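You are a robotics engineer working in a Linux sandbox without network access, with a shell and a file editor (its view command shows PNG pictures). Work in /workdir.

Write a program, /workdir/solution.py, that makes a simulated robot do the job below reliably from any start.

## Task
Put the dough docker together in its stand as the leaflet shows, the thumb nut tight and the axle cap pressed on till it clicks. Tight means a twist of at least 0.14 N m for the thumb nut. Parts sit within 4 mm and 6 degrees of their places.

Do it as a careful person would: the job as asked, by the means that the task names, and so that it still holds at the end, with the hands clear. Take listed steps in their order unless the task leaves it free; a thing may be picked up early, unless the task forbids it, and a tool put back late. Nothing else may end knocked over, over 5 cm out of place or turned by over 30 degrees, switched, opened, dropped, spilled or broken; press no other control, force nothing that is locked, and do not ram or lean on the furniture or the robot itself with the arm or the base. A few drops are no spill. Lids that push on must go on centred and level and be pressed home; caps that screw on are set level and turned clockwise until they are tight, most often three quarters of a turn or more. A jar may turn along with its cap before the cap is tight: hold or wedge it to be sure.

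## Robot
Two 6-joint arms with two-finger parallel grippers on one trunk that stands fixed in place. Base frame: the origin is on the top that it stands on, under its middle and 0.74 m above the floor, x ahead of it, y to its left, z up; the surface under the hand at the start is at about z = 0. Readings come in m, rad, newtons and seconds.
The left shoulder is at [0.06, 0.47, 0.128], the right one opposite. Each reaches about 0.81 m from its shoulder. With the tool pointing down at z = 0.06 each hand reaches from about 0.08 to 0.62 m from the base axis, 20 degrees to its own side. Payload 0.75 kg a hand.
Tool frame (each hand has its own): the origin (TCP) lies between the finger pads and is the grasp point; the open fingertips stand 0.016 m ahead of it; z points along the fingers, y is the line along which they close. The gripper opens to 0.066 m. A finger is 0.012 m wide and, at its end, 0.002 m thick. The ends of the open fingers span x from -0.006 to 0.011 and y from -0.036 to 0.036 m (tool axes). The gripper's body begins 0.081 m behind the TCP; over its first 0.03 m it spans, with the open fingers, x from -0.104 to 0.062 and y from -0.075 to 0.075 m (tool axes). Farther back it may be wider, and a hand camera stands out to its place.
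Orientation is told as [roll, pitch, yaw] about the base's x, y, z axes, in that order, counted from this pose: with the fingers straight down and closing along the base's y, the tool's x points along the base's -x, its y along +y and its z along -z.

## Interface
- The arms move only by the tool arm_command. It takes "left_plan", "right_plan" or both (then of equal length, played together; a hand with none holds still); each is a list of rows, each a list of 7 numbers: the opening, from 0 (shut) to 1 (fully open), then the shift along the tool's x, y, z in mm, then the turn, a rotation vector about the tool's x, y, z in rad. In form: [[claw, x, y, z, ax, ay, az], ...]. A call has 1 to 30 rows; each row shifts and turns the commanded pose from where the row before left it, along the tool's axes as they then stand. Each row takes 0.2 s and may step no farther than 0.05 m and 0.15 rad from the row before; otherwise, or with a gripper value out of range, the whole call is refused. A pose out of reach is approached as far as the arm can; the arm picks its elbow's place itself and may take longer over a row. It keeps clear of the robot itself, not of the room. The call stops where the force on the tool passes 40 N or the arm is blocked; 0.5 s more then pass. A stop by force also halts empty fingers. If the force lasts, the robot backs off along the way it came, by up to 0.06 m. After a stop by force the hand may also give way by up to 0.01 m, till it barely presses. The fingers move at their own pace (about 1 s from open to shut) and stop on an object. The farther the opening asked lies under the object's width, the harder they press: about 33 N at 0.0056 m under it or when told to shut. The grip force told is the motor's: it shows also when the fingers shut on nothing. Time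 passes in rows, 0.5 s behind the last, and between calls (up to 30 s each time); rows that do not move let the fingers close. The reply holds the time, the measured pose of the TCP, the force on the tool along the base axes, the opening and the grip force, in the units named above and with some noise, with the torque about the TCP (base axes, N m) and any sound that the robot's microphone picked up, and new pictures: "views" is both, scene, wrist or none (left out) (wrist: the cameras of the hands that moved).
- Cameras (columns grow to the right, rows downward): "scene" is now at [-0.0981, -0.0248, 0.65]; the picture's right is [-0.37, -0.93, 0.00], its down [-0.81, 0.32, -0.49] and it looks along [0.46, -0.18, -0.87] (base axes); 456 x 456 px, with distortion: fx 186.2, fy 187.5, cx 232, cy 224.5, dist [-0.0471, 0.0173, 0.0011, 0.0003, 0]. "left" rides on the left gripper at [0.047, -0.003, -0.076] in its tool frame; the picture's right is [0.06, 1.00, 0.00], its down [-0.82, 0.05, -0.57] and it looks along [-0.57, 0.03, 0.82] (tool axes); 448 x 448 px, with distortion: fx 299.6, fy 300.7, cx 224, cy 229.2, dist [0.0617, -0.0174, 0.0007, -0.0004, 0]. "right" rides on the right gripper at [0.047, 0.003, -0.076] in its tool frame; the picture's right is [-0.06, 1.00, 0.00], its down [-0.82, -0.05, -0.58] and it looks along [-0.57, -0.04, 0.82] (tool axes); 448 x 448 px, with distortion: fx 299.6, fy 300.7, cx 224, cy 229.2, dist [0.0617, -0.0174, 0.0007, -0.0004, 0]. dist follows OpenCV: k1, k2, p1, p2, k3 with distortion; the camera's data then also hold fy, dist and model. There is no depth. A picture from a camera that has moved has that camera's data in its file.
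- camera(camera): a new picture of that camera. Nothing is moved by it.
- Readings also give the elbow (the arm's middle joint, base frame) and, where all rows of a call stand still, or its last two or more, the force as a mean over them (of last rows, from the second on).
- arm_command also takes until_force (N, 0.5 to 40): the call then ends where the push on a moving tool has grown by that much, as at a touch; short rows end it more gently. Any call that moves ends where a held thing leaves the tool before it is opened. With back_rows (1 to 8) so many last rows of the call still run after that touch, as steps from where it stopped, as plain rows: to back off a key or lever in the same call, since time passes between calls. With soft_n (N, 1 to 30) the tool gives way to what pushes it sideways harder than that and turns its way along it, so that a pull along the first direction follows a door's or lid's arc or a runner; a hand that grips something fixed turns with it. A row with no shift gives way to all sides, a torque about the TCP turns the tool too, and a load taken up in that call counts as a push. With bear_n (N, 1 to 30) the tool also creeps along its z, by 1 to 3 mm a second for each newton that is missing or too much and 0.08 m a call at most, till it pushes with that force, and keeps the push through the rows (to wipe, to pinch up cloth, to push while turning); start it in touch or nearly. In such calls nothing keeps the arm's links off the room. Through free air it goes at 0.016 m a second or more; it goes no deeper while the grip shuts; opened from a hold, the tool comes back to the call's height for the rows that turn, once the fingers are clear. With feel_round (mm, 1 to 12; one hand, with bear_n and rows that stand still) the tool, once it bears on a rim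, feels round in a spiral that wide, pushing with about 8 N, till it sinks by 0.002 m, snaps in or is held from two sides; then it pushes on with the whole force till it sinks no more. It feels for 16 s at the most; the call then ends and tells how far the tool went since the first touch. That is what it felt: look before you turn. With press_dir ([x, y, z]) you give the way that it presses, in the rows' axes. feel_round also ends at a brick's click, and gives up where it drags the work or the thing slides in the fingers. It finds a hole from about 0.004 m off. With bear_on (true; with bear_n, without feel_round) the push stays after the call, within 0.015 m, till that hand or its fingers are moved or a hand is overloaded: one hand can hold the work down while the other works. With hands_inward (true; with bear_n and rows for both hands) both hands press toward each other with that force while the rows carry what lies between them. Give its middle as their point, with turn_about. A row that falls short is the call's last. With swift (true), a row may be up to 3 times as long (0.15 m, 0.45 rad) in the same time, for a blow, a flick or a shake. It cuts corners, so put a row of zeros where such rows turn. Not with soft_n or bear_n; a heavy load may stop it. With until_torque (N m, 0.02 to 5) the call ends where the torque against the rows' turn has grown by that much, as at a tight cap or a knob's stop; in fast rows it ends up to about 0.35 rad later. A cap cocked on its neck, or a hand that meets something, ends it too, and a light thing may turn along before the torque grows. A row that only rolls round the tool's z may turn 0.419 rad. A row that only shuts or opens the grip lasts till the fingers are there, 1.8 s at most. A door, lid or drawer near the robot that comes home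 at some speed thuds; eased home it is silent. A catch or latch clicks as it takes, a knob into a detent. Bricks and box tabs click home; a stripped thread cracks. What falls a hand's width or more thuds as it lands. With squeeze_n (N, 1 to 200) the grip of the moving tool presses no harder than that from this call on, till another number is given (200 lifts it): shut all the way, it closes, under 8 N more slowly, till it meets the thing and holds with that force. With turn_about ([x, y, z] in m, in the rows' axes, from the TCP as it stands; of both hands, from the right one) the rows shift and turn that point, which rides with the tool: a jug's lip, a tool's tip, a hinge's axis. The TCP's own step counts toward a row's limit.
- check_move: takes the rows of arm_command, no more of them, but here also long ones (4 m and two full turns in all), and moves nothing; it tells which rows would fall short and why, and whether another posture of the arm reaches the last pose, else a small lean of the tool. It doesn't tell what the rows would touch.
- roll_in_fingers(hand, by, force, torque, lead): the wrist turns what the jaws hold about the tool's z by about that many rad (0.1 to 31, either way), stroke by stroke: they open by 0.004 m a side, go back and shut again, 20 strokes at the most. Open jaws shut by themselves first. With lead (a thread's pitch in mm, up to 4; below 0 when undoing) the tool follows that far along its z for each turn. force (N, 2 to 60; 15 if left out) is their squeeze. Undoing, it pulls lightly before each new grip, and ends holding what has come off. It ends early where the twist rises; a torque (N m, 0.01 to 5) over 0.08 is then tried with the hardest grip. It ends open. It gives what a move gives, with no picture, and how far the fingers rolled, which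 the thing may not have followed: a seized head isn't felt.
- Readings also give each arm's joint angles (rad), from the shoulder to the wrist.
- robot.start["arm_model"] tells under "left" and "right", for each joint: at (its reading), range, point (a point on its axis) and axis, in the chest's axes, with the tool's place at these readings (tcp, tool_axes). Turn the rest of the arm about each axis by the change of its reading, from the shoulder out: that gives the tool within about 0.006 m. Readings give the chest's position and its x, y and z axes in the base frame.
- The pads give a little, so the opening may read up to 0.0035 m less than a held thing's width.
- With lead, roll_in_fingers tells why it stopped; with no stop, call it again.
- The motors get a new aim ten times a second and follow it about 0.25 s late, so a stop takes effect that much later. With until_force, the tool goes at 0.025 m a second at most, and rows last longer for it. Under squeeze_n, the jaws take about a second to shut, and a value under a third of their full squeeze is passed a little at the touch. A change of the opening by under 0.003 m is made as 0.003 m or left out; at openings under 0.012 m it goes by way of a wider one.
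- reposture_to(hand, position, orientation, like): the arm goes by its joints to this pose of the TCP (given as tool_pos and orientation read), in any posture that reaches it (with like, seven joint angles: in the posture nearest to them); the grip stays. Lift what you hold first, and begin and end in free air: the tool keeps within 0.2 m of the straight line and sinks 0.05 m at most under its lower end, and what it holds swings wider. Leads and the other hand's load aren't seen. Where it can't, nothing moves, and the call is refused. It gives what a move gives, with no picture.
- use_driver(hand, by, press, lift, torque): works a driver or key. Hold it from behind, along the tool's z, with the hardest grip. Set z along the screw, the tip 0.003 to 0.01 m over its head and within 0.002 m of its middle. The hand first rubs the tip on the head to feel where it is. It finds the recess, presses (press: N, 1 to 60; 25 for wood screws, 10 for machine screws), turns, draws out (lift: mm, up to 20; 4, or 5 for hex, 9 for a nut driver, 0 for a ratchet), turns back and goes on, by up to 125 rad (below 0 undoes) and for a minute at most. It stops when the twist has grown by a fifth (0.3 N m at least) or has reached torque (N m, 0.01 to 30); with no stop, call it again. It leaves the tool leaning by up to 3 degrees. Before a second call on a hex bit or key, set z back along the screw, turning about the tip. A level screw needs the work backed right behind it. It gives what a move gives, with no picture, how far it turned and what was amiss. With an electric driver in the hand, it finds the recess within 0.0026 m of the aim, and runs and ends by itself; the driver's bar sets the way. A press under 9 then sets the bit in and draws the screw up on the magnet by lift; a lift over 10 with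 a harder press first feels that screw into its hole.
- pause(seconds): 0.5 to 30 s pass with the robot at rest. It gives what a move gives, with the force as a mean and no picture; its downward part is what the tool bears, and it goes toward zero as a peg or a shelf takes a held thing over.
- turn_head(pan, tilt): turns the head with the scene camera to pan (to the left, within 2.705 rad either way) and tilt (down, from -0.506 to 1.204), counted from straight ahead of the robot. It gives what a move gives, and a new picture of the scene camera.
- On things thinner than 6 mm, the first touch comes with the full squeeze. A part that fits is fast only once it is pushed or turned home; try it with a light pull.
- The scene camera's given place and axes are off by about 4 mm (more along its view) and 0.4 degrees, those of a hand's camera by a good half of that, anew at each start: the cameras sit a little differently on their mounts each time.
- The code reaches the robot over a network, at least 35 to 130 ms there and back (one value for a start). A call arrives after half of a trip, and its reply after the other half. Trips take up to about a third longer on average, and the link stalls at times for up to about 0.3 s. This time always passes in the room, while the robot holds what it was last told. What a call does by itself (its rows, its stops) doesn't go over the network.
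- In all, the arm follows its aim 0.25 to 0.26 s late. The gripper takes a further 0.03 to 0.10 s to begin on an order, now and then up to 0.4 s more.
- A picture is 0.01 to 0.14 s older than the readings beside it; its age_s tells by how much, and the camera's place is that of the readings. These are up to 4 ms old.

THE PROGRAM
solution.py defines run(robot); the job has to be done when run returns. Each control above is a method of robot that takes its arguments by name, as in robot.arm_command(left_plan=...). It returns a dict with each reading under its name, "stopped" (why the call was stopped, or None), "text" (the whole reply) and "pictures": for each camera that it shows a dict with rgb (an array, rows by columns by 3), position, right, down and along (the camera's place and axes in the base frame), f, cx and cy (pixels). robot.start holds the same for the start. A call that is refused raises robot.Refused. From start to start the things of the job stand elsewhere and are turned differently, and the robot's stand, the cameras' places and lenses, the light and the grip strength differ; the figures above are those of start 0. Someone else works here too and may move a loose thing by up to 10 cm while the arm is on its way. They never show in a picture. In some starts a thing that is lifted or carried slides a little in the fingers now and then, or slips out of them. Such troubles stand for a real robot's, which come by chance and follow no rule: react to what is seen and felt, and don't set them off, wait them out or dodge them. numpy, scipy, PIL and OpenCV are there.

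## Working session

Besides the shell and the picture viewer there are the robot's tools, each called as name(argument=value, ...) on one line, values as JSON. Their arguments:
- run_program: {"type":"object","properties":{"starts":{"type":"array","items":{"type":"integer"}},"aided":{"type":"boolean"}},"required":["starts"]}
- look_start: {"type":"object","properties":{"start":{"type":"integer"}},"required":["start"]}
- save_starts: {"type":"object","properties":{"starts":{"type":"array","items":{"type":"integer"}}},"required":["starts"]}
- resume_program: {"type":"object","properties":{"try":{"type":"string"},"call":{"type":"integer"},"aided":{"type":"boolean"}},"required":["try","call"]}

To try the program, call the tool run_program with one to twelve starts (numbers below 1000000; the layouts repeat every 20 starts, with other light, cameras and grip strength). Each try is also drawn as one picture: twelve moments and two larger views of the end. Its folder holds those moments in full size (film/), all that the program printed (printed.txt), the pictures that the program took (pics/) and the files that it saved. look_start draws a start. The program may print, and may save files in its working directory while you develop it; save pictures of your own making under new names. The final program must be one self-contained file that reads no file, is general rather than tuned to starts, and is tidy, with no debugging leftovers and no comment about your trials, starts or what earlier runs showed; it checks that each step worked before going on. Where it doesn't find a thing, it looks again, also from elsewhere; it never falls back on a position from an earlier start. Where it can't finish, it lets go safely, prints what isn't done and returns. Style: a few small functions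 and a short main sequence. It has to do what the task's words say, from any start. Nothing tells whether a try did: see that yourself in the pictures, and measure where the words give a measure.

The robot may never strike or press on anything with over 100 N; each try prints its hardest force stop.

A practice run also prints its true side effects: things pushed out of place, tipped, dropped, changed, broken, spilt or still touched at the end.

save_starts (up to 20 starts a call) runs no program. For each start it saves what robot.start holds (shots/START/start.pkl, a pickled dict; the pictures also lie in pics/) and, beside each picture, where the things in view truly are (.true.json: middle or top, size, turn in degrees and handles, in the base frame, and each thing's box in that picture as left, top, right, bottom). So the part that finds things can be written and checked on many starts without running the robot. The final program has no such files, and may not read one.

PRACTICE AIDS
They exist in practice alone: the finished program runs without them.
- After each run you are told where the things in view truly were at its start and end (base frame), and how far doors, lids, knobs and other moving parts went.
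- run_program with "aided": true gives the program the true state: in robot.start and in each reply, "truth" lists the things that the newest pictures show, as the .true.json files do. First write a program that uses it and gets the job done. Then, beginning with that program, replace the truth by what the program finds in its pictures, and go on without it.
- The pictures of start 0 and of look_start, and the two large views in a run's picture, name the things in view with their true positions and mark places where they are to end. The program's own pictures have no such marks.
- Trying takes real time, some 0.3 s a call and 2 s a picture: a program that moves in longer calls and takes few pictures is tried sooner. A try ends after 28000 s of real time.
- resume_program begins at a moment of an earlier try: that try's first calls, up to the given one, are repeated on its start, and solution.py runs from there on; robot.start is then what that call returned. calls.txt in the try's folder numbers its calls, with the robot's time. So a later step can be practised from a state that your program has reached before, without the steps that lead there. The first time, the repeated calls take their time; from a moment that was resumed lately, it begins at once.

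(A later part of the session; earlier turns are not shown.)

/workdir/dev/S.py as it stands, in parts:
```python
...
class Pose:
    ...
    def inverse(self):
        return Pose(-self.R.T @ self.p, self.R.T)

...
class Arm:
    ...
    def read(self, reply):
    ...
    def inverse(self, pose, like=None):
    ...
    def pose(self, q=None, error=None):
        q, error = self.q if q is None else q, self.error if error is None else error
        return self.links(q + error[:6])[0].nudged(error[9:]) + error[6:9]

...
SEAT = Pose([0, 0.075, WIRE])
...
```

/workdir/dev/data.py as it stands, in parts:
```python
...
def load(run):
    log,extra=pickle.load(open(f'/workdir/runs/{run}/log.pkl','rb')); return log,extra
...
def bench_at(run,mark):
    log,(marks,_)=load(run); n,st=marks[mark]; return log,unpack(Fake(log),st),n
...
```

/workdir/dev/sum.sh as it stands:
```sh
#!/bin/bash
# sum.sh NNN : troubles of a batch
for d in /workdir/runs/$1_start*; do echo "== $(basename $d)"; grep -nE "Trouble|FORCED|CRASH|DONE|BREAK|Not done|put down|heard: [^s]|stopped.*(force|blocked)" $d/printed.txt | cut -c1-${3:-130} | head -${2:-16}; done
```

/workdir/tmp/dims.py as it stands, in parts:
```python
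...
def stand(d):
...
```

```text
truly, at the start (base frame, m): docker frame middle [0.319, -0.054, 0.024], turned -90.0 degrees; end disc middle [0.26, -0.25, 0.025], turned -90.0 degrees; pin wheel middle [0.145, 0.212, 0.026], turned -90.0 degrees; spacer middle [0.135, -0.255, 0.025], turned -90.0 degrees; pin wheel middle [0.145, 0.122, 0.026], turned -90.0 degrees; spacer middle [0.135, -0.318, 0.025], turned -90.0 degrees; pin wheel middle [0.235, 0.212, 0.026], turned -90.0 degrees; spacer middle [0.195, -0.255, 0.025], turned -90.0 degrees; pin wheel middle [0.235, 0.122, 0.026], turned -90.0 degrees; spacer middle [0.195, -0.318, 0.025], turned -90.0 degrees; pin wheel middle [0.315, 0.167, 0.026], turned -90.0 degrees; end disc middle [0.26, -0.322, 0.025], turned -90.0 degrees; thumb nut middle [0.383, -0.234, 0.019], turned 124.0 degrees; axle cap middle [0.391, -0.313, 0.021], turned 108.0 degrees
truly, at the end (base frame, m): docker frame middle [0.166, -0.09, 0.113], turned -88.0 degrees; end disc middle [0.161, -0.003, 0.167], turned -164.0 degrees; pin wheel middle [0.168, 0.001, 0.069], turned -84.0 degrees; pin wheel middle [0.165, -0.001, 0.112], turned -109.0 degrees; pin wheel middle [0.166, 0.0, 0.091], turned -109.0 degrees; pin wheel middle [0.163, -0.002, 0.134], turned -74.0 degrees; pin wheel middle [0.162, -0.003, 0.156], turned 179.0 degrees; thumb nut middle [0.16, -0.004, 0.18], turned 175.0 degrees; axle cap middle [0.158, -0.004, 0.201], turned 114.0 degrees; docker stand middle [0.17, -0.08, 0.064], turned -90.0 degrees; docker drying board middle [0.255, -0.05, 0.014], turned -90.0 degrees
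ss [-0. -0. -5.] [0.3, -0.5, 12.7] [  2. -13.   3.  -4.  -9.  -0.]
  tip [-0.   2.2  0. ] 0.87
  on axle cap [-0.1  0.1 -0.8] share 0.82 colour 1.00 under 0.56
mark ring13 863 t=1677
mark set_upright 863 t=1677
ALL DONE
BREAKAWAY -0.32:-0.08 -0.32:-0.30 -0.35:-0.26 -0.37:-0.31 -0.39:-0.29 -0.41:-0.26 -0.43:-0.28 -0.45:-0.32 -0.47:-0.26 -0.49:-0.26 -0.51:-0.24 -0.53:-0.25 -0.55:-0.20 -0.57:-0.18
                                                                                                                                                                                                                                                                                                                                                                                                                                                                                                                                                                                                                                                                                                                                                                                                                                                                                                                                                                                                                                                                                                                                                                                                                                                                                                                                                                                                                                                                                                                                                                                                                                                                                                                                                                                                                                                                                                                                                                                                                                                                                  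                                                                                                  .

start 62: the program ran to its end; ended at 4201 s after 1507 calls; force stops 1, the hardest at 40 N; side effects: none; picture: runs/026_start62/film.png
truly, at the start (base frame, m): docker frame middle [0.319, -0.054, 0.024], turned -90.0 degrees; end disc middle [0.26, -0.25, 0.025], turned -90.0 degrees; pin wheel middle [0.145, 0.212, 0.026], turned -90.0 degrees; spacer middle [0.135, -0.255, 0.025], turned -90.0 degrees; pin wheel middle [0.145, 0.122, 0.026], turned -90.0 degrees; spacer middle [0.135, -0.318, 0.025], turned -90.0 degrees; pin wheel middle [0.235, 0.212, 0.026], turned -90.0 degrees; spacer middle [0.195, -0.255, 0.025], turned -90.0 degrees; pin wheel middle [0.235, 0.122, 0.026], turned -90.0 degrees; spacer middle [0.195, -0.318, 0.025], turned -90.0 degrees; pin wheel middle [0.315, 0.167, 0.026], turned -90.0 degrees; end disc middle [0.26, -0.322, 0.025], turned -90.0 degrees; thumb nut middle [0.323, -0.2, 0.019], turned 69.0 degrees; axle cap middle [0.401, -0.296, 0.021], turned -129.0 degrees; docker stand middle [0.17, -0.08, 0.064], turned -90.0 degrees; docker drying board middle [0.255, -0.05, 0.014], turned -90.0 degrees
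truly, at the end (base frame, m): docker frame middle [0.17, -0.094, 0.11], turned -90.0 degrees; end disc middle [0.26, -0.25, 0.025], turned -90.0 degrees; pin wheel middle [0.154, 0.155, 0.028], turned -91.0 degrees; spacer middle [0.135, -0.255, 0.025], turned -90.0 degrees; pin wheel middle [0.145, 0.123, 0.027], turned -70.0 degrees; spacer middle [0.135, -0.318, 0.025], turned -90.0 degrees; pin wheel middle [0.235, 0.212, 0.026], turned -90.0 degrees; spacer middle [0.195, -0.255, 0.025], turned -90.0 degrees; pin wheel middle [0.235, 0.122, 0.026], turned -90.0 degrees; spacer middle [0.195, -0.318, 0.025], turned -90.0 degrees; pin wheel middle [0.315, 0.167, 0.026], turned -90.0 degrees; end disc middle [0.17, -0.004, 0.051], turned -55.0 degrees; thumb nut middle [0.323, -0.2, 0.019], turned 69.0 degrees; axle cap middle [0.401, -0.296, 0.021], turned -129.0 degrees; docker stand middle [0.17, -0.08, 0.064], turned -90.0 degrees; docker drying board middle [0.255, -0.05, 0.014], turned -90.0 degrees
locate wheel [ -37. -371.   24.] [ -35.5 -385.1   28.9] [-14.   56.6 -13.1] share 0.20 colour 0.98 3
 locate wheel [ 283. -368.   24.] [ 270.8 -372.6   23.1] [-68.4  30.7 129.1] share 0.25 colour 1.00 3
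 locate wheel [ 365. -366.   24.] [ 358.5 -372.1   19.1] [-24.   27.1  87.8] share 0.22 colour 1.00 3
Trouble: a wheel is not to be seen
NOT DONE (<function add_part at 0x7f97e1421260>, 'wheel')
                                                                                                                                                                                                                                                                                                                                                                                                                                                                                                                                                                                                                                                                                                                                                                                                                                                                                                                                                                                                                                                                                                                                                                                                                                                                                                                                                                                                                                                                                                                                                                                                                                                                                                                                                                                                                                                                                                                                                                                                                                                                                                                                                                                    .

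start 64: the program ran to its end; ended at 1425 s after 674 calls; force stops 0; side effects: none; picture: runs/026_start64/film.png
truly, at the start (base frame, m): docker frame middle [0.369, -0.104, 0.024], turned -90.0 degrees; end disc middle [0.31, -0.3, 0.025], turned -90.0 degrees; pin wheel middle [0.195, 0.162, 0.026], turned -90.0 degrees; spacer middle [0.185, -0.305, 0.025], turned -90.0 degrees; pin wheel middle [0.195, 0.072, 0.026], turned -90.0 degrees; spacer middle [0.185, -0.368, 0.025], turned -90.0 degrees; pin wheel middle [0.285, 0.162, 0.026], turned -90.0 degrees; spacer middle [0.245, -0.305, 0.025], turned -90.0 degrees; pin wheel middle [0.285, 0.072, 0.026], turned -90.0 degrees; spacer middle [0.245, -0.368, 0.025], turned -90.0 degrees; pin wheel middle [0.365, 0.117, 0.026], turned -90.0 degrees; end disc middle [0.31, -0.372, 0.025], turned -90.0 degrees; thumb nut middle [0.451, -0.277, 0.019], turned -152.0 degrees; axle cap middle [0.44, -0.375, 0.021], turned 40.0 degrees; docker stand middle [0.22, -0.13, 0.064], turned -90.0 degrees; docker drying board middle [0.305, -0.1, 0.014], turned -90.0 degrees
truly, at the end (base frame, m): docker frame middle [0.22, -0.143, 0.11], turned -90.0 degrees; end disc middle [0.31, -0.3, 0.025], turned -90.0 degrees; pin wheel middle [0.22, -0.054, 0.062], turned -74.0 degrees; pin wheel middle [0.22, -0.054, 0.105], turned -108.0 degrees; spacer middle [0.266, -0.163, 0.023], turned -114.0 degrees; pin wheel middle [0.22, -0.054, 0.084], turned -106.0 degrees; pin wheel middle [0.22, -0.054, 0.127], turned -36.0 degrees; pin wheel middle [0.365, 0.117, 0.026], turned -90.0 degrees; thumb nut middle [0.451, -0.277, 0.019], turned -152.0 degrees; axle cap middle [0.44, -0.375, 0.021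], turned 40.0 degrees; docker stand middle [0.22, -0.13, 0.064], turned -90.0 degrees; docker drying board middle [0.305, -0.1, 0.014], turned -90.0 degrees
e spacer [ 459. -177.   22.] [ 474.2 -173.    29. ] [  6.4  25.1 -43.2] share 0.28 colour 0.25 3
 locate spacer [ 459. -129.   22.] [ 473.2 -126.8   30. ] [-3.7 19.5 43.4] share 0.31 colour 0.36 3
 locate spacer [525. -15.  22.] [515.5 -10.2  35.8] [-68.   24.3 122.7] share 0.57 colour 0.72 3
Trouble: there is no room to take the spacer
NOT DONE (<function add_part at 0x7fbd77eb9260>, 'spacer')
                                                                                                                                                                                                                                                                                                                                                                                                                                                                                                                                                                                                                                                                                                                                                                                                                                                                                                                                                                                                                                                                                                                                                                                                                                                                                                                                                                                                                                                                                                                                                                                                                                                                                                                                                                                                                                                                                                                    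                                                                                                                                                                                                                                                                .

start 65: the program ran to its end; ended at 1594 s after 823 calls; force stops 0; side effects: none; picture: runs/026_start65/film.png
truly, at the start (base frame, m): docker frame middle [0.319, -0.054, 0.024], turned -90.0 degrees; end disc middle [0.26, -0.25, 0.025], turned -90.0 degrees; pin wheel middle [0.145, 0.212, 0.026], turned -90.0 degrees; spacer middle [0.135, -0.255, 0.025], turned -90.0 degrees; pin wheel middle [0.145, 0.122, 0.026], turned -90.0 degrees; spacer middle [0.135, -0.318, 0.025], turned -90.0 degrees; pin wheel middle [0.235, 0.212, 0.026], turned -90.0 degrees; spacer middle [0.195, -0.255, 0.025], turned -90.0 degrees; pin wheel middle [0.235, 0.122, 0.026], turned -90.0 degrees; spacer middle [0.195, -0.318, 0.025], turned -90.0 degrees; pin wheel middle [0.315, 0.167, 0.026], turned -90.0 degrees; end disc middle [0.26, -0.322, 0.025], turned -90.0 degrees; thumb nut middle [0.353, -0.243, 0.019], turned -172.0 degrees; axle cap middle [0.306, -0.355, 0.021], turned 23.0 degrees; docker stand middle [0.17, -0.08, 0.064], turned -90.0 degrees; docker drying board middle [0.255, -0.05, 0.014], turned -90.0 degrees
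truly, at the end (base frame, m): docker frame middle [0.171, -0.095, 0.11], turned -90.0 degrees; end disc middle [0.172, -0.006, 0.16], turned -163.0 degrees; pin wheel middle [0.171, -0.005, 0.062], turned -127.0 degrees; pin wheel middle [0.172, -0.006, 0.105], turned -107.0 degrees; pin wheel middle [0.171, -0.006, 0.084], turned -121.0 degrees; pin wheel middle [0.172, -0.006, 0.127], turned -72.0 degrees; pin wheel middle [0.172, -0.006, 0.149], turned 178.0 degrees; thumb nut middle [0.172, -0.006, 0.174], turned -76.0 degrees; axle cap middle [0.172, -0.006, 0.195], turned 60.0 degrees; docker stand middle [0.17, -0.08, 0.064], turned -90.0 degrees; docker drying board middle [0.255, -0.05, 0.014], turned -90.0 degrees
[1.5, 3.3, 13.3] [-1. -6. -6.  2.  1. -1.]
  tip [3.6 1.4 0. ] 0.8
  on axle cap [-0.  -0.2  0.6] share 0.71 colour 1.00 under 0.60
mark ring13 741 t=1495
  tip [-0.5  0.9  0. ] 0.84
mark set_upright 757 t=1526
ALL DONE
BREAKAWAY -0.21:-0.18 -0.23:-0.25 -0.24:-0.27 -0.26:-0.23 -0.28:-0.27 -0.31:-0.22 -0.32:-0.22 -0.35:-0.19 -0.36:-0.21 -0.39:-0.18 -0.41:-0.20 -0.43:-0.18 -0.45:-0.17 -0.47:-0.11
                                                                                                                                                                                                                                                                                                                                                                                                                                                                                                                                                                                                                                                                                                                                                                                                                                                                                                                                                                                                                                                                                                                                                                                                                                                                                                               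                                                                                                                                                                                                                                                                                                                                                                                                                                                                                                                                                                                                                                                                                                                                                                                                                                                                     .

start 67: the program ran to its end; ended at 1696 s after 896 calls; force stops 0; side effects: none; picture: runs/026_start67/film.png
truly, at the start (base frame, m): docker frame middle [0.319, -0.054, 0.024], turned -90.0 degrees; end disc middle [0.26, -0.25, 0.025], turned -90.0 degrees; pin wheel middle [0.145, 0.212, 0.026], turned -90.0 degrees; spacer middle [0.135, -0.255, 0.025], turned -90.0 degrees; pin wheel middle [0.145, 0.122, 0.026], turned -90.0 degrees; spacer middle [0.135, -0.318, 0.025], turned -90.0 degrees; pin wheel middle [0.235, 0.212, 0.026], turned -90.0 degrees; spacer middle [0.195, -0.255, 0.025], turned -90.0 degrees; pin wheel middle [0.235, 0.122, 0.026], turned -90.0 degrees; spacer middle [0.195, -0.318, 0.025], turned -90.0 degrees; pin wheel middle [0.315, 0.167, 0.026], turned -90.0 degrees; end disc middle [0.26, -0.322, 0.025], turned -90.0 degrees; thumb nut middle [0.406, -0.195, 0.019], turned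 -39.0 degrees; axle cap middle [0.373, -0.338, 0.021], turned -21.0 degrees; docker stand middle [0.17, -0.08, 0.064], turned -90.0 degrees; docker drying board middle [0.255, -0.05, 0.014], turned -90.0 degrees
truly, at the end (base frame, m): docker frame middle [0.171, -0.095, 0.11], turned -90.0 degrees; end disc middle [0.172, -0.007, 0.16], turned -128.0 degrees; pin wheel middle [0.171, -0.007, 0.062], turned -71.0 degrees; pin wheel middle [0.172, -0.007, 0.105], turned -107.0 degrees; pin wheel middle [0.171, -0.007, 0.084], turned -115.0 degrees; pin wheel middle [0.172, -0.007, 0.127], turned -78.0 degrees; pin wheel middle [0.172, -0.007, 0.149], turned 66.0 degrees; thumb nut middle [0.172, -0.006, 0.174], turned 33.0 degrees; axle cap middle [0.173, -0.006, 0.195], turned 16.0 degrees; docker stand middle [0.17, -0.08, 0.064], turned -90.0 degrees; docker drying board middle [0.255, -0.05, 0.014], turned -90.0 degrees
   press [-0.  0. -5.] [-1.1, -3.8, 8.5] [ 1. -9. -3.  1. -1. -1.]
  tip [-0.  -0.9  0. ] 0.77
  on axle cap [-0.  -0.4  0.7] share 0.69 colour 1.00 under 0.56
mark ring13 830 t=1631
mark set_upright 830 t=1631
ALL DONE
BREAKAWAY -0.25:-0.13 -0.26:-0.21 -0.28:-0.22 -0.31:-0.19 -0.33:-0.17 -0.35:-0.16 -0.37:-0.11 -0.40:-0.03 -0.42:-0.00 -0.43:-0.12 -0.44:-0.20 -0.46:-0.25 -0.48:-0.23 -0.50:-0.21
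                                                                                                                                                                                                                                                                                                                                                                                                                                                                                                                                                                                                                                                                                                                                                                                                                                                                                                                                                                                                                                                                                                                                                                                                                                                                                                                                                                                                                                                                                                                                                                                                                                                                                                                                                                                                                                                                                                                                                                                                                                                                                                                                                                                    .

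start 71: the program ran to its end; ended at 4395 s after 1555 calls; force stops 0; side effects: none; picture: runs/026_start71/film.png
truly, at the start (base frame, m): docker frame middle [0.319, -0.054, 0.024], turned -90.0 degrees; end disc middle [0.26, -0.25, 0.025], turned -90.0 degrees; pin wheel middle [0.145, 0.212, 0.026], turned -90.0 degrees; spacer middle [0.135, -0.255, 0.025], turned -90.0 degrees; pin wheel middle [0.145, 0.122, 0.026], turned -90.0 degrees; spacer middle [0.135, -0.318, 0.025], turned -90.0 degrees; pin wheel middle [0.235, 0.212, 0.026], turned -90.0 degrees; spacer middle [0.195, -0.255, 0.025], turned -90.0 degrees; pin wheel middle [0.235, 0.122, 0.026], turned -90.0 degrees; spacer middle [0.195, -0.318, 0.025], turned -90.0 degrees; pin wheel middle [0.315, 0.167, 0.026], turned -90.0 degrees; end disc middle [0.26, -0.322, 0.025], turned -90.0 degrees; thumb nut middle [0.34, -0.193, 0.019], turned -107.0 degrees; axle cap middle [0.38, -0.358, 0.021], turned 158.0 degrees; docker stand middle [0.17, -0.08, 0.064], turned -90.0 degrees; dough docker leaflet middle [0.538, -0.084, 0.133], turned -91.0 degrees
truly, at the end (base frame, m): docker frame middle [0.169, -0.093, 0.11], turned -90.0 degrees; end disc middle [0.26, -0.25, 0.025], turned -90.0 degrees; pin wheel middle [0.169, -0.004, 0.062], turned -71.0 degrees; spacer middle [0.135, -0.255, 0.025], turned -90.0 degrees; pin wheel middle [0.145, 0.122, 0.026], turned -90.0 degrees; spacer middle [0.169, -0.004, 0.073], turned -165.0 degrees; pin wheel middle [0.23, 0.159, 0.028], turned -96.0 degrees; spacer middle [0.195, -0.255, 0.025], turned -90.0 degrees; pin wheel middle [0.235, 0.121, 0.026], turned -90.0 degrees; spacer middle [0.195, -0.318, 0.025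], turned -90.0 degrees; pin wheel middle [0.315, 0.167, 0.026], turned -90.0 degrees; thumb nut middle [0.34, -0.193, 0.019], turned -107.0 degrees; axle cap middle [0.38, -0.358, 0.021], turned 158.0 degrees; docker stand middle [0.17, -0.08, 0.064], turned -90.0 degrees; docker drying board middle [0.255, -0.05, 0.014], turned -90.0 degrees; dough docker leaflet middle [0.538, -0.084, 0.133], turned -91.0 degrees
s the arm can: row 1 (row 1: the arm would meet the robot's body; short by 0.004 m and 0.052 rad)
 locate wheel [ 161. -483.   24.] [ 175.5 -479.2   31.6] [  43.2   15.6 -144.1] share 0.23 colour 0.97 3
 locate wheel [ 265. -373.   24.] [ 257.2 -381.3   25. ] [-13.7  29.4  81.4] share 0.33 colour 1.00 3
Trouble: a wheel is not to be seen
NOT DONE (<function add_part at 0x7f14660ed260>, 'wheel')
                                                                                                                                                                                                                                                                                                                                                                                                                                                                                                                                                                                                                                                                                                                                                                                                                                                                                                                                                                                                                                                                                                                                                                                                                                                                                                                                                                                                                                                                                                                                                                                                                                              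                                                                                                                                                                                                                                                                                                                                                                                                                                                                                                                                      .

start 73: the program ran to its end; ended at 1673 s after 883 calls; force stops 1, the hardest at 47 N; side effects: none; picture: runs/026_start73/film.png
truly, at the start (base frame, m): docker frame middle [0.319, -0.054, 0.024], turned -90.0 degrees; end disc middle [0.26, -0.25, 0.025], turned -90.0 degrees; pin wheel middle [0.145, 0.212, 0.026], turned -90.0 degrees; spacer middle [0.135, -0.255, 0.025], turned -90.0 degrees; pin wheel middle [0.145, 0.122, 0.026], turned -90.0 degrees; spacer middle [0.135, -0.318, 0.025], turned -90.0 degrees; pin wheel middle [0.235, 0.212, 0.026], turned -90.0 degrees; spacer middle [0.195, -0.255, 0.025], turned -90.0 degrees; pin wheel middle [0.235, 0.122, 0.026], turned -90.0 degrees; spacer middle [0.195, -0.318, 0.025], turned -90.0 degrees; pin wheel middle [0.315, 0.167, 0.026], turned -90.0 degrees; end disc middle [0.26, -0.322, 0.025], turned -90.0 degrees; thumb nut middle [0.239, -0.188, 0.019], turned 21.0 degrees; axle cap middle [0.303, -0.297, 0.021], turned 16.0 degrees; docker stand middle [0.17, -0.08, 0.064], turned -90.0 degrees; dough docker leaflet middle [0.541, -0.059, 0.133], turned -92.0 degrees
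truly, at the end (base frame, m): docker frame middle [0.171, -0.094, 0.11], turned -90.0 degrees; end disc middle [0.172, -0.006, 0.16], turned -91.0 degrees; pin wheel middle [0.17, -0.005, 0.062], turned -77.0 degrees; pin wheel middle [0.171, -0.006, 0.105], turned -83.0 degrees; pin wheel middle [0.171, -0.006, 0.084], turned -92.0 degrees; pin wheel middle [0.171, -0.006, 0.127], turned -71.0 degrees; pin wheel middle [0.172, -0.006, 0.149], turned 179.0 degrees; thumb nut middle [0.172, -0.005, 0.174], turned -8.0 degrees; axle cap middle [0.173, -0.005, 0.195], turned -154.0 degrees; docker stand middle [0.17, -0.08, 0.064], turned -90.0 degrees; docker drying board middle [0.255, -0.05, 0.014], turned -90.0 degrees
ss [ 0. -0. -5.] [2.5, -6.9, 18.0] [ -2. -17.   0. -42.  -9.  -5.]
  tip [-1.3  0.9  0. ] 0.69
  on axle cap [-0.6  0.3  0.4] share 0.62 colour 1.00 under 0.38
mark ring13 816 t=1606
mark set_upright 816 t=1606
ALL DONE
BREAKAWAY -0.27:-0.28 -0.29:-0.29 -0.31:-0.30 -0.34:-0.29 -0.35:-0.28 -0.37:-0.28 -0.39:-0.27 -0.42:-0.26 -0.44:-0.25 -0.45:-0.25 -0.48:-0.22 -0.50:-0.23 -0.52:-0.21 -0.54:-0.20
                                                                                                                                                                                                                                                                                                                                                                                                                                                                                                                                                                                                                                                                                                                                                                                                                                                                                                                                                                                                                                                                                                                                                                                                                                                                                                                   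                                                                                                                                                                                                                                                                                                                                                                                                                                                                                                                                                                                                                                                                                                                                                                                                                                                                 .
```

```bash
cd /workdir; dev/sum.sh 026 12
```

```text
== 026_start61
28:Trouble: stopped in row 5 (left hand): the held thing left the tool
34:FORCED DROP wheel [139.3 213.5  46.8] [-163.6   34.9  -52.8]
35:Trouble: forced drop
51:FORCED DROP spacer [ 149.1 -312.6  159.7] [  24.2 -150.9    5.9]
52:  [251] heard: thud
53:Trouble: forced drop
182:FORCED DROP cap [ 398.2 -313.1   72.3] [-126.4 -127.4    1.3]
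183:Trouble: forced drop
199:ALL DONE
200:BREAKAWAY -0.32:-0.08 -0.32:-0.30 -0.35:-0.26 -0.37:-0.31 -0.39:-0.29 -0.41:-0.26 -0.43:-0.28 -0.45:-0.32 -0.47:-0.26 -0.49:-0
== 026_start62
27:FORCED DROP wheel [180.5 157.7 188.8] [  31.7 -150.     8.1]
28:  [152] heard: thud
29:Trouble: forced drop
60:Trouble: a wheel is not to be seen
97:Trouble: a wheel is not to be seen
129:Trouble: a wheel is not to be seen
158:Trouble: a wheel is not to be seen
195:  [1305] stopped: stopped in row 7 (right hand): the force on the tool passed its limit at 40 N (the readings are from
196:Trouble: stopped in row 7 (right hand): the force on the tool passed its limit at 40 N (the readings are from after the stop)
224:Trouble: a wheel is not to be seen
225:NOT DONE (<function add_part at 0x7f97e1421260>, 'wheel')
== 026_start63
136:Trouble: the fingers have missed the nut
180: put down cap [ 344.5 -245.3   31.5] [ 12.   12.4 -89.5]
194:ALL DONE
195:BREAKAWAY -0.39:0.04 -0.41:0.05 -0.43:-0.08 -0.44:-0.11 -0.46:-0.18 -0.48:-0.16 -0.50:-0.26 -0.51:-0.30 -0.53:-0.27 -0.55:-0.3
== 026_start64
39:FORCED DROP spacer [ 269.7 -165.9  221.6] [ -35.7 -152.4   -8.2]
40:Trouble: forced drop
70:FORCED DROP spacer [ 251.1 -366.6   56.9] [  23.2 -151.     5.7]
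71:Trouble: forced drop
111:Trouble: there is no room to take the spacer
115:Trouble: there is no room to take the spacer
120:Trouble: there is no room to take the spacer
125:Trouble: there is no room to take the spacer
130:Trouble: there is no room to take the spacer
135:Trouble: there is no room to take the spacer
143:Trouble: there is no room to take the spacer
144:NOT DONE (<function add_part at 0x7fbd77eb9260>, 'spacer')
== 026_start65
28:Trouble: stopped in row 5 (left hand): the held thing left the tool
170:ALL DONE
171:BREAKAWAY -0.21:-0.18 -0.23:-0.25 -0.24:-0.27 -0.26:-0.23 -0.28:-0.27 -0.31:-0.22 -0.32:-0.22 -0.35:-0.19 -0.36:-0.21 -0.39:-0
== 026_start66
152:Trouble: the fingers have missed the cap
156:Trouble: there is no room to take the cap
162:Trouble: the fingers have missed the cap
166:Trouble: there is no room to take the cap
172:Trouble: the fingers have missed the cap
176:Trouble: there is no room to take the cap
182:Trouble: the fingers have missed the cap
183:NOT DONE (<function add_part at 0x7fa4bd71d260>, 'cap')
== 026_start67
21:  [129] heard: thud
72:FORCED DROP spacer [ 128.5 -258.9   84.4] [174.6   0.2  42.8]
73:Trouble: forced drop
98:FORCED DROP spacer [212.6 -88.2 215.2] [ -36.6 -153.7   -9.1]
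99:  [421] heard: thud
100:Trouble: forced drop
133:FORCED DROP nut [ 403.2 -198.2   43.3] [179.5  -0.2  -0.1]
134:Trouble: forced drop
142:Trouble: stopped in row 7 (right hand): the held thing left the tool
192:ALL DONE
193:BREAKAWAY -0.25:-0.13 -0.26:-0.21 -0.28:-0.22 -0.31:-0.19 -0.33:-0.17 -0.35:-0.16 -0.37:-0.11 -0.40:-0.03 -0.42:-0.00 -0.43:-0
== 026_start68
156:Trouble: the nut is not in its place
161:Trouble: the fingers have missed the nut
166:Trouble: the fingers have missed the nut
186:Trouble: the stand is not to be seen
210:Trouble: the stand is not to be seen
215:Trouble: the axle is not to be seen
220:Trouble: the axle is not to be seen
221:NOT DONE (<function add_part at 0x7fe33f625260>, 'nut')
== 026_start69
157: put down cap [ 298.  -203.5   21.6] [ 89.1  29.8 -28.3]
171:ALL DONE
172:BREAKAWAY -0.26:-0.04 -0.27:-0.25 -0.29:-0.26 -0.31:-0.22 -0.34:-0.23 -0.35:-0.18 -0.38:-0.18 -0.39:-0.19 -0.42:-0.13 -0.44:-0
== 026_start70
115:Trouble: the nut is not where it was
162: put down cap [ 298.9 -194.2   12.8] [-159.3   83.4    0.3]
166: put down cap [ 298.9 -202.7   21.6] [92.5  5.2 -4.9]
180:ALL DONE
181:BREAKAWAY -0.23:0.02 -0.25:-0.01 -0.27:-0.05 -0.28:-0.10 -0.30:-0.03 -0.32:-0.20 -0.33:-0.24 -0.35:-0.27 -0.37:-0.25 -0.39:-0.
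== 026_start71
26:FORCED DROP wheel [144.5 213.8  57.1] [  25.2 -150.1    6.3]
27:Trouble: forced drop
52:FORCED DROP wheel [229.3 157.  128. ] [ 104.6 -116.6   26.4]
53:  [251] heard: thud
54:Trouble: forced drop
81:Trouble: a wheel is not to be seen
115:Trouble: a wheel is not to be seen
149:Trouble: a wheel is not to be seen
178:Trouble: a wheel is not to be seen
210:Trouble: a wheel is not to be seen
238:Trouble: a wheel is not to be seen
239:NOT DONE (<function add_part at 0x7f14660ed260>, 'wheel')
== 026_start73
48:  [230] stopped: stopped in row 12 (left hand): the force on the tool passed its limit at 47 N (the readings are from
49:Trouble: stopped in row 12 (left hand): the force on the tool passed its limit at 47 N (the readings are from after the stop)
121:FORCED DROP nut [172.1  -4.  225.3] [ -53.4 -159.4   -6.3]
122:  [491] heard: thud
123:Trouble: forced drop
175:FORCED DROP cap [ 277.6 -116.9  190.4] [ 81.7 159.3   0.1]
176:  [762] heard: thud
177:Trouble: forced drop
193:ALL DONE
194:BREAKAWAY -0.27:-0.28 -0.29:-0.29 -0.31:-0.30 -0.34:-0.29 -0.35:-0.28 -0.37:-0.28 -0.39:-0.27 -0.42:-0.26 -0.44:-0.25 -0.45:-0
```

```bash
cd /workdir; cat > dev/trace.py <<'E'
# trace.py run name [thr]: where a named thing truly moved
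import sys; sys.path.insert(0,'/workdir/dev')
from data import *
log,(marks,_)=load(sys.argv[1]); thr=float(sys.argv[3]) if len(sys.argv)>3 else .0025; last=None
print({k:v[0] for k,v in marks.items() if k in('frame','ring11','ring12','ring13')})
for i,(n,k,r) in enumerate(log):
    for t in r.get('truth',[]):
        if t['name']==sys.argv[2]:
            c=np.r_[t['centre'],t['foot_top_z']]
            if last is None or np.abs(c-last).max()>thr: print(i,t['centre'],t['foot_top_z'],[v for kk,v in t.items() if kk.startswith('turn')]); last=c
E
for s in 70 61 68; do python3 dev/trace.py 026_start$s "docker frame" | tail -14; done; awk '/mark ring11/,0' runs/026_start68/printed.txt | head -60 | cut -c1-130
```

```text
565 [0.169, -0.095, 0.11] [0.024, 0.196] []
572 [0.169, -0.095, 0.111] [0.024, 0.199] []
574 [0.169, -0.095, 0.11] [0.024, 0.196] []
589 [0.169, -0.095, 0.111] [0.024, 0.199] []
590 [0.169, -0.095, 0.11] [0.024, 0.196] []
619 [0.17, -0.093, 0.111] [0.024, 0.199] []
621 [0.17, -0.095, 0.11] [0.024, 0.196] []
667 [0.17, -0.095, 0.111] [0.024, 0.199] []
704 [0.17, -0.095, 0.11] [0.024, 0.196] []
814 [0.169, -0.094, 0.111] [0.024, 0.199] []
824 [0.17, -0.094, 0.114] [0.026, 0.201] []
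833 [0.17, -0.092, 0.114] [0.024, 0.204] []
863 [0.17, -0.092, 0.115] [0.024, 0.207] []
870 [0.17, -0.091, 0.114] [0.024, 0.203] []
645 [0.169, -0.095, 0.11] [0.024, 0.196] []
661 [0.17, -0.094, 0.111] [0.024, 0.199] []
663 [0.17, -0.095, 0.11] [0.024, 0.196] []
668 [0.169, -0.096, 0.111] [0.024, 0.199] []
670 [0.17, -0.095, 0.11] [0.024, 0.196] []
677 [0.169, -0.096, 0.111] [0.024, 0.199] []
678 [0.169, -0.095, 0.11] [0.024, 0.196] []
684 [0.17, -0.096, 0.111] [0.024, 0.199] []
686 [0.17, -0.095, 0.11] [0.024, 0.196] []
873 [0.17, -0.093, 0.113] [0.027, 0.199] []
882 [0.17, -0.092, 0.115] [0.029, 0.202] []
898 [0.17, -0.091, 0.117] [0.029, 0.205] []
926 [0.17, -0.089, 0.118] [0.029, 0.208] []
927 [0.166, -0.09, 0.113] [0.023, 0.204] []
91 [0.167, -0.092, 0.131] [0.044, 0.217] []
92 [0.168, -0.094, 0.126] [0.04, 0.213] []
93 [0.169, -0.093, 0.123] [0.037, 0.209] []
95 [0.17, -0.094, 0.11] [0.024, 0.197] []
540 [0.169, -0.097, 0.112] [0.024, 0.2] []
541 [0.169, -0.095, 0.11] [0.024, 0.196] []
634 [0.17, -0.094, 0.111] [0.024, 0.199] []
661 [0.17, -0.094, 0.113] [0.025, 0.202] []
701 [0.17, -0.093, 0.114] [0.024, 0.205] []
727 [0.17, -0.084, 0.117] [0.03, 0.203] []
728 [0.172, -0.087, 0.114] [0.023, 0.204] []
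743 [0.17, -0.084, 0.115] [0.024, 0.205] []
749 [0.17, -0.079, 0.115] [0.026, 0.204] []
750 [0.167, -0.08, 0.114] [0.023, 0.204] []
mark ring11 472 t=924
 pick nut right lean 0.01 seen 0.70 colour 0.95 [-0.7  0.2 -0. ]
  off [0.3 0.3 1.4]
  load [ 0.9 -0.2 -0. ] [ 0.2  0.  -0. ] share 0.96 0.96
  tip [-2.7  1.6 -0.2] 0.82
  load [ 0.1 -0.  -0. ] [ 0. -0.  0.] share 0.94 0.93
  before [-0.5  0.1  2.5] inside 9.7
  tip [-3.5  1.5 -0. ] 0.71
  on axle nut [-0.1 -0.1  7.4] share 0.64 colour 1.00 under 0.54
  stroke -0.26..2.84 [ -2.8   0.1 168. ]  height 6.7 0.0288
  stroke -0.27..2.82 [ -2.6   0.1 168.2]  height 6.1 0.0288
  stroke -0.27..2.82 [ -1.   -0.1 167.7]  height 5.5 0.0287
  stroke -0.26..2.83 [ -2.9  -0.4 168.3]  height 4.9 0.0279
  stroke -0.26..2.83 [ -3.4  -1.5 167.9]  height 4.3 0.0277
  stroke -0.27..2.82 [ -2.    0.2 161.6]  height 3.7 0.0277
  stroke -0.26..2.82 [ -2.1   0.1 161.5]  height 3.1 0.0277
  stroke -0.26..2.83 [ -0.6   0.9 162.4]  height 2.4 0.0279
  stroke -0.26..2.82 [ -0.1   1.6 162.6]  height 1.8 0.0279
  stroke -0.27..2.82 [ -0.2   0.8 158.8]  height 1.2 0.0279
  stroke -0.26..2.82 [ -1.1   2.  158.8]  height 0.6 0.0279
  stroke -0.27..2.81 [ -1.9   0.9 158.4]  height 0.0 0.0279
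  [613] stopped: stopped in row 4 (right hand): the torque grew by the amount asked; the commanded pose is now the me
  stroke -0.27..-0.15 [  1.    0.6 158.4]  height 0.0 0.0281
   step q6 -0.260 T 0.171 0.0276
   step q6 -0.240 T 0.169 0.0276
   step q6 -0.217 T 0.180 0.0276
   step q6 -0.207 T 0.194 0.0276
   step q6 -0.182 T 0.231 0.0276
   step q6 -0.162 T 0.220 0.0276
   step q6 -0.146 T 0.206 0.0276
   step q6 -0.128 T 0.237 0.0276
   step q6 -0.101 T 0.256 0.0276
   step q6 -0.086 T 0.263 0.0276
   step q6 -0.071 T 0.274 0.0276
   step q6 -0.046 T 0.284 0.0277
   step q6 -0.028 T 0.270 0.0277
   step q6 -0.011 T 0.287 0.0277
   step q6 0.012 T 0.280 0.0277
   step q6 0.031 T 0.271 0.0277
   step q6 0.055 T 0.276 0.0277
   step q6 0.072 T 0.303 0.0277
  tip [ 1.1 -1.   3.3] 0.52
  on axle nut [0.1 0.5 3.3] share 0.56 colour 1.00 under 0.64
Trouble: the nut is not in its place
  tip [ 1.1 -1.   3. ] 0.55
  on axle nut [-0.   0.3  3.2] share 0.59 colour 1.00 under 0.65
  [724] stopped: stopped in row 9 (right hand): the torque grew by the amount asked; the commanded pose is now the me
  stroke -0.27..0.11 [ -0.7  -1.2 165.7]  height 3.1 0.0279
Trouble: the fingers have missed the nut
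  tip [ 3.7  4.1 -2.9] 0.57
  on axle nut [0.7 0.9 6.6] share 0.69 colour 1.00 under 0.50
  [744] stopped: stopped in row 4 (right hand): the torque grew by the amount asked; the commanded pose is now the me
  stroke -0.26..-0.19 [  1.    5.6 165.2]  height 6.6 0.0279
Trouble: the fingers have missed the nut
  tip [-13.3   5.1   1.9] 0.37
  tip [-14.5   5.6   1.1] 0.39
stand [168.1 -80.3  23.5] [ 0.   0.  -0.2] [167.9 -80.2  23.6] [ 0.   0.  -0.3] share 0.45 2
 find stand None None
 find stand None None
 find stand [168.1 -79.2  23.9] [ 0.   0.  -0.3] None
```

```bash
cd /workdir; cat > tmp/a.py <<'E'
import sys,time; sys.path.insert(0,'dev')
from data import *
run,lo,hi,st=sys.argv[1],*map(int,sys.argv[2:5])
log,b,n=bench_at(run,'ring11'); a=b.right; seat=b.stand@SEAT
for i in range(lo,hi,st):
    nm,k,r=log[i]; a.read(r); T={t['name']:t for t in r['truth']}
    f=T.get('docker frame',{}); nu=T.get('thumb nut',{}); s=T.get('docker stand',{})
    print(i,((seat.inverse()@a.pose()).p*1000).round(1),'q6 %.3f'%a.q[5],r['right_ft_force'],r['right_ft_torque'][2],r['right_finger_gap'],'frame',f.get('centre'),f.get('foot_top_z'),[v for kk,v in f.items() if 'deg' in kk],'nut',nu.get('centre'),[v for kk,v in nu.items() if 'deg' in kk], len(k.get('right_plan',[])))
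print(f.keys())
E
python3 tmp/a.py 026_start68 608 630 1; python3 tmp/a.py 026_start68 630 708 5
```

```text
608 [ -1.8   0.9 158.4] q6 2.819 [-1.1, -4.7, 1.1] 0.0 0.0559 frame [0.169, -0.095, 0.11] [0.024, 0.196] [] nut [0.169, -0.006, 0.174] [] 2
609 [  0.7   1.2 157.3] q6 -0.261 [-1.1, -3.6, -0.6] -0.03 0.0559 frame [0.169, -0.095, 0.11] [0.024, 0.196] [] nut [0.169, -0.006, 0.174] [] 26
610 [ -1.4   1.3 162.4] q6 -0.264 [4.7, 19.1, 5.1] -0.03 0.0559 frame [0.169, -0.095, 0.11] [0.024, 0.196] [] nut [0.169, -0.006, 0.174] [] 3
611 [  0.9   0.4 158.4] q6 -0.269 [-3.8, -16.6, -7.1] -0.02 0.0559 frame [0.169, -0.095, 0.11] [0.024, 0.196] [] nut [0.169, -0.006, 0.174] [] 3
612 [  1.2   0.7 158.5] q6 -0.269 [-4.0, -14.4, -0.1] -0.02 0.0281 frame [0.17, -0.095, 0.11] [0.024, 0.196] [] nut [0.171, -0.006, 0.174] [] 2
613 [  1.    0.6 158.4] q6 -0.147 [-0.1, 4.2, 2.7] -0.06 0.0281 frame [0.17, -0.095, 0.11] [0.024, 0.196] [] nut [0.17, -0.006, 0.174] [] 30
614 [  0.9   0.6 158.3] q6 -0.152 [0.5, 3.8, 2.0] -0.03 0.0561 frame [0.17, -0.095, 0.11] [0.024, 0.196] [] nut [0.17, -0.006, 0.174] [] 2
615 [  1.8   1.  158.4] q6 -0.267 [1.7, 10.2, 5.5] -0.04 0.0561 frame [0.17, -0.095, 0.11] [0.024, 0.196] [] nut [0.17, -0.006, 0.174] [] 3
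616 [ -0.6   1.1 157.8] q6 -0.264 [3.9, 14.8, 4.5] 0.03 0.0561 frame [0.17, -0.095, 0.11] [0.024, 0.196] [] nut [0.17, -0.006, 0.174] [] 3
617 [  0.2   1.7 157.2] q6 -0.264 [2.9, 14.8, 2.4] 0.01 0.0561 frame [0.17, -0.095, 0.11] [0.024, 0.196] [] nut [0.17, -0.006, 0.174] [] 3
618 [  1.2   0.7 159.4] q6 -0.264 [-0.7, -1.2, -6.1] -0.01 0.0561 frame [0.17, -0.095, 0.11] [0.024, 0.196] [] nut [0.17, -0.006, 0.174] [] 3
619 [  1.3   0.8 161.6] q6 -0.265 [-1.4, -3.6, -2.1] 0.02 0.0276 frame [0.17, -0.095, 0.11] [0.024, 0.196] [] nut [0.171, -0.006, 0.174] [] 2
620 [  2.1   0.6 162.1] q6 -0.260 [2.1, 3.4, 0.9] 0.19 0.0276 frame [0.17, -0.095, 0.11] [0.024, 0.197] [] nut [0.172, -0.006, 0.174] [] 1
621 [  2.1   0.6 162.3] q6 -0.260 [1.5, 4.3, 0.3] 0.17 0.0276 frame [0.17, -0.095, 0.11] [0.024, 0.197] [] nut [0.172, -0.006, 0.175] [] 1
622 [  2.2   0.6 162.5] q6 -0.240 [0.5, 1.0, -0.7] 0.16 0.0276 frame [0.17, -0.094, 0.111] [0.024, 0.197] [] nut [0.172, -0.006, 0.175] [] 1
623 [  2.3   0.7 163.1] q6 -0.240 [1.0, 0.0, 0.5] 0.17 0.0276 frame [0.17, -0.094, 0.111] [0.024, 0.197] [] nut [0.172, -0.006, 0.175] [] 1
624 [  2.3   0.7 163.3] q6 -0.219 [3.6, 10.6, 0.3] 0.2 0.0276 frame [0.17, -0.094, 0.111] [0.024, 0.198] [] nut [0.172, -0.006, 0.175] [] 1
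625 [  2.3   0.6 163.4] q6 -0.219 [2.5, 10.1, -0.2] 0.22 0.0276 frame [0.17, -0.094, 0.111] [0.024, 0.198] [] nut [0.172, -0.006, 0.175] [] 1
626 [  2.3   0.6 163.5] q6 -0.219 [2.8, 9.8, 0.5] 0.17 0.0276 frame [0.17, -0.094, 0.111] [0.024, 0.198] [] nut [0.172, -0.006, 0.176] [] 1
627 [  2.3   0.5 163.6] q6 -0.217 [2.3, 9.7, 0.3] 0.19 0.0276 frame [0.17, -0.094, 0.111] [0.024, 0.198] [] nut [0.172, -0.006, 0.176] [] 1
628 [  2.2   0.5 163.2] q6 -0.217 [2.1, 9.8, -0.1] 0.18 0.0276 frame [0.17, -0.094, 0.111] [0.024, 0.198] [] nut [0.172, -0.006, 0.176] [] 1
629 [  2.1   0.6 163.3] q6 -0.207 [4.9, 15.1, 2.4] 0.17 0.0276 frame [0.17, -0.094, 0.111] [0.024, 0.198] [] nut [0.172, -0.006, 0.176] [] 1
dict_keys(['name', 'centre', 'size', 'yaw', 'tilt', 'foot_top_z'])
630 [  2.1   0.6 163.3] q6 -0.207 [3.0, 14.5, 2.8] 0.18 0.0276 frame [0.17, -0.094, 0.111] [0.024, 0.198] [] nut [0.172, -0.006, 0.176] [] 1
635 [  1.9   0.1 163.9] q6 -0.182 [2.4, 8.9, 0.4] 0.22 0.0276 frame [0.17, -0.094, 0.111] [0.024, 0.199] [] nut [0.171, -0.006, 0.176] [] 1
640 [  1.8   0.  164.3] q6 -0.164 [1.9, 4.5, -3.0] 0.23 0.0276 frame [0.17, -0.094, 0.112] [0.024, 0.199] [] nut [0.171, -0.006, 0.177] [] 1
645 [  1.9  -0.3 165.1] q6 -0.147 [1.0, 0.6, -6.4] 0.21 0.0276 frame [0.17, -0.094, 0.112] [0.024, 0.2] [] nut [0.171, -0.006, 0.177] [] 1
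650 [  2.   -0.3 165.9] q6 -0.128 [2.9, 11.7, 1.9] 0.24 0.0276 frame [0.17, -0.094, 0.113] [0.025, 0.2] [] nut [0.172, -0.006, 0.178] [] 1
655 [  1.6  -0.3 166.1] q6 -0.101 [0.3, -4.1, -7.0] 0.26 0.0276 frame [0.17, -0.094, 0.113] [0.025, 0.201] [] nut [0.171, -0.006, 0.178] [] 1
660 [  1.5  -0.2 166.7] q6 -0.085 [0.7, 0.8, -4.8] 0.27 0.0276 frame [0.17, -0.094, 0.113] [0.025, 0.201] [] nut [0.171, -0.006, 0.179] [] 1
665 [  1.6  -0.3 167.3] q6 -0.072 [0.6, 4.5, -1.4] 0.3 0.0276 frame [0.17, -0.094, 0.114] [0.025, 0.202] [] nut [0.171, -0.006, 0.18] [] 1
670 [  1.5  -0.3 167.5] q6 -0.047 [1.5, 3.7, -2.5] 0.27 0.0276 frame [0.17, -0.094, 0.114] [0.025, 0.202] [] nut [0.171, -0.006, 0.18] [] 1
675 [  1.8  -0.5 167.7] q6 -0.028 [0.3, 3.8, -1.3] 0.3 0.0277 frame [0.17, -0.094, 0.114] [0.025, 0.202] [] nut [0.171, -0.006, 0.18] [] 1
680 [  1.6  -1.1 168.1] q6 -0.010 [0.6, 5.3, -0.3] 0.3 0.0277 frame [0.17, -0.094, 0.114] [0.024, 0.203] [] nut [0.171, -0.007, 0.18] [] 1
685 [  1.7  -0.8 168.2] q6 0.013 [0.9, 9.5, 2.1] 0.33 0.0277 frame [0.17, -0.093, 0.113] [0.024, 0.203] [] nut [0.171, -0.007, 0.18] [] 1
690 [  1.4  -0.9 168.3] q6 0.030 [-0.1, 1.0, -1.8] 0.26 0.0277 frame [0.17, -0.093, 0.114] [0.024, 0.203] [] nut [0.171, -0.007, 0.181] [] 1
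695 [  1.6  -1.4 168.9] q6 0.053 [-1.0, -8.1, -6.8] 0.3 0.0277 frame [0.17, -0.093, 0.114] [0.024, 0.204] [] nut [0.171, -0.007, 0.181] [] 1
700 [  1.2  -0.9 169.5] q6 0.071 [-0.4, -3.3, -6.1] 0.34 0.0277 frame [0.17, -0.093, 0.114] [0.024, 0.204] [] nut [0.171, -0.007, 0.182] [] 1
705 [  1.4   0.1 197.1] q6 0.092 [-3.5, -17.3, -9.6] 0.0 0.0557 frame [0.17, -0.093, 0.113] [0.024, 0.203] [] nut [0.171, -0.006, 0.181] [] 6
dict_keys(['name', 'centre', 'size', 'yaw', 'tilt', 'foot_top_z'])
```

```bash
cd /workdir; cat > tmp/a.py <<'E'
import sys,time; sys.path.insert(0,'dev')
from data import *
import os
for run in sorted(os.listdir('runs')):
    if not run.startswith(('025','026')): continue
    log,_=load(run); out=[]; seq=None
    for i,(n,k,r) in enumerate(log):
        if 'left_plan' in k and k['left_plan'][0][0]==0:
            if seq is None: seq=[i]
            g=round(r['left_finger_gap']*1000,1)
            if len(seq)==1 or abs(g-seq[-1][1])>.35: seq.append((i-seq[0],g))
            F=r['left_grip_force']
        elif 'left_plan' in k and seq:
            out.append('/'.join('%d:%.1f'%s if s[0] else '%.1f'%s[1] for s in seq[1:])); seq=None
    print(run[-2:],'%.0fN'%max(r['left_grip_force'] for n,k,r in log),'  '.join(out))
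E
python3 tmp/a.py; sed -n 42,56p runs/026_start73/printed.txt | cut -c1-250
```

```text
40 34N 53.7  53.7  53.7  53.7  53.7
43 34N 53.3  51.1  53.6  53.6  53.6
46 33N 51.7/26:49.4  52.6/4:51.4/15:39.4
49 31N 53.5  51.6/15:50.6  53.8/1:35.3  53.5  53.8  53.8
50 31N 53.6  53.6  53.6  53.6  53.6
52 34N 53.6  51.8  53.6  53.6  53.2/4:52.5
54 30N 53.6/4:52.8  53.7  53.7  53.6  53.7
56 24N 53.8  53.6  53.8  53.8  53.8
61 31N 53.7/2:1.8  53.7  0.0  53.7/15:38.0  53.7  53.7  53.7/4:52.0/15:50.0  53.7
62 33N 53.7  0.0
63 27N 53.9  51.5  51.2  53.9  53.9
64 34N 53.6  53.6  53.6  53.6
65 34N 53.7/4:0.0  52.8/9:50.2  51.3/20:50.0  53.7  53.7  53.7
66 34N 53.8  53.8/12:53.0  51.9/1:51.1  53.8  51.1
67 34N 53.6  52.8/5:52.4  53.6  52.4  53.2/5:52.8
68 34N 53.8  53.8  51.2  53.5  53.5
69 29N 53.8/1:53.1  53.8  53.8  53.8  53.8
70 34N 53.6  53.6  53.6  53.6  53.1
71 34N 53.8  0.0  53.8  53.8  0.0
73 32N 53.7  52.7/15:50.7  52.7  53.7  53.7  28.9  28.2/4:27.5  28.2  28.9  28.9  28.2  27.5  28.2  28.6/1:28.2  28.9  28.9  27.9  27.9  28.6/1:27.9  28.9  28.9  28.6  16.7
 pick wheel left lean 0.48 seen 0.65 colour 1.00 [-0.3  0.1  0.1]
  off [ 0.4  0.4 -0.1]
  load [-0.8 -0.6 -0.1] [-0.1  0.1 -0. ] share 0.49 0.56
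  tip [-2.6  0.4  1. ] 0.54
  load [ 0.  -0.1 -0.1] [ 0.1 -0.   0. ] share 0.53 0.54
  before [-0.3  0.7  2.8] inside 8.6
  [230] stopped: stopped in row 12 (left hand): the force on the tool passed its limit at 47 N (the readings are from
Trouble: stopped in row 12 (left hand): the force on the tool passed its limit at 47 N (the readings are from after the stop)
  tip [-4.5 -0.4 -0. ] 0.87
  on axle wheel [ 0.4 -0.4 -0. ] share 0.78 colour 0.88 under 0.08
mark ring4 239 t=488
 pick spacer right lean 0.48 seen 0.74 colour 1.00 [-0.1  0.7 -0. ]
  off [ 0.2 -0.1 -0. ]
  load [ 0.1 -0.  -0.2] [ 0.  -0.1 -0. ] share 0.97 0.99
  tip [-4.5  0.1  0.1] 0.84
```

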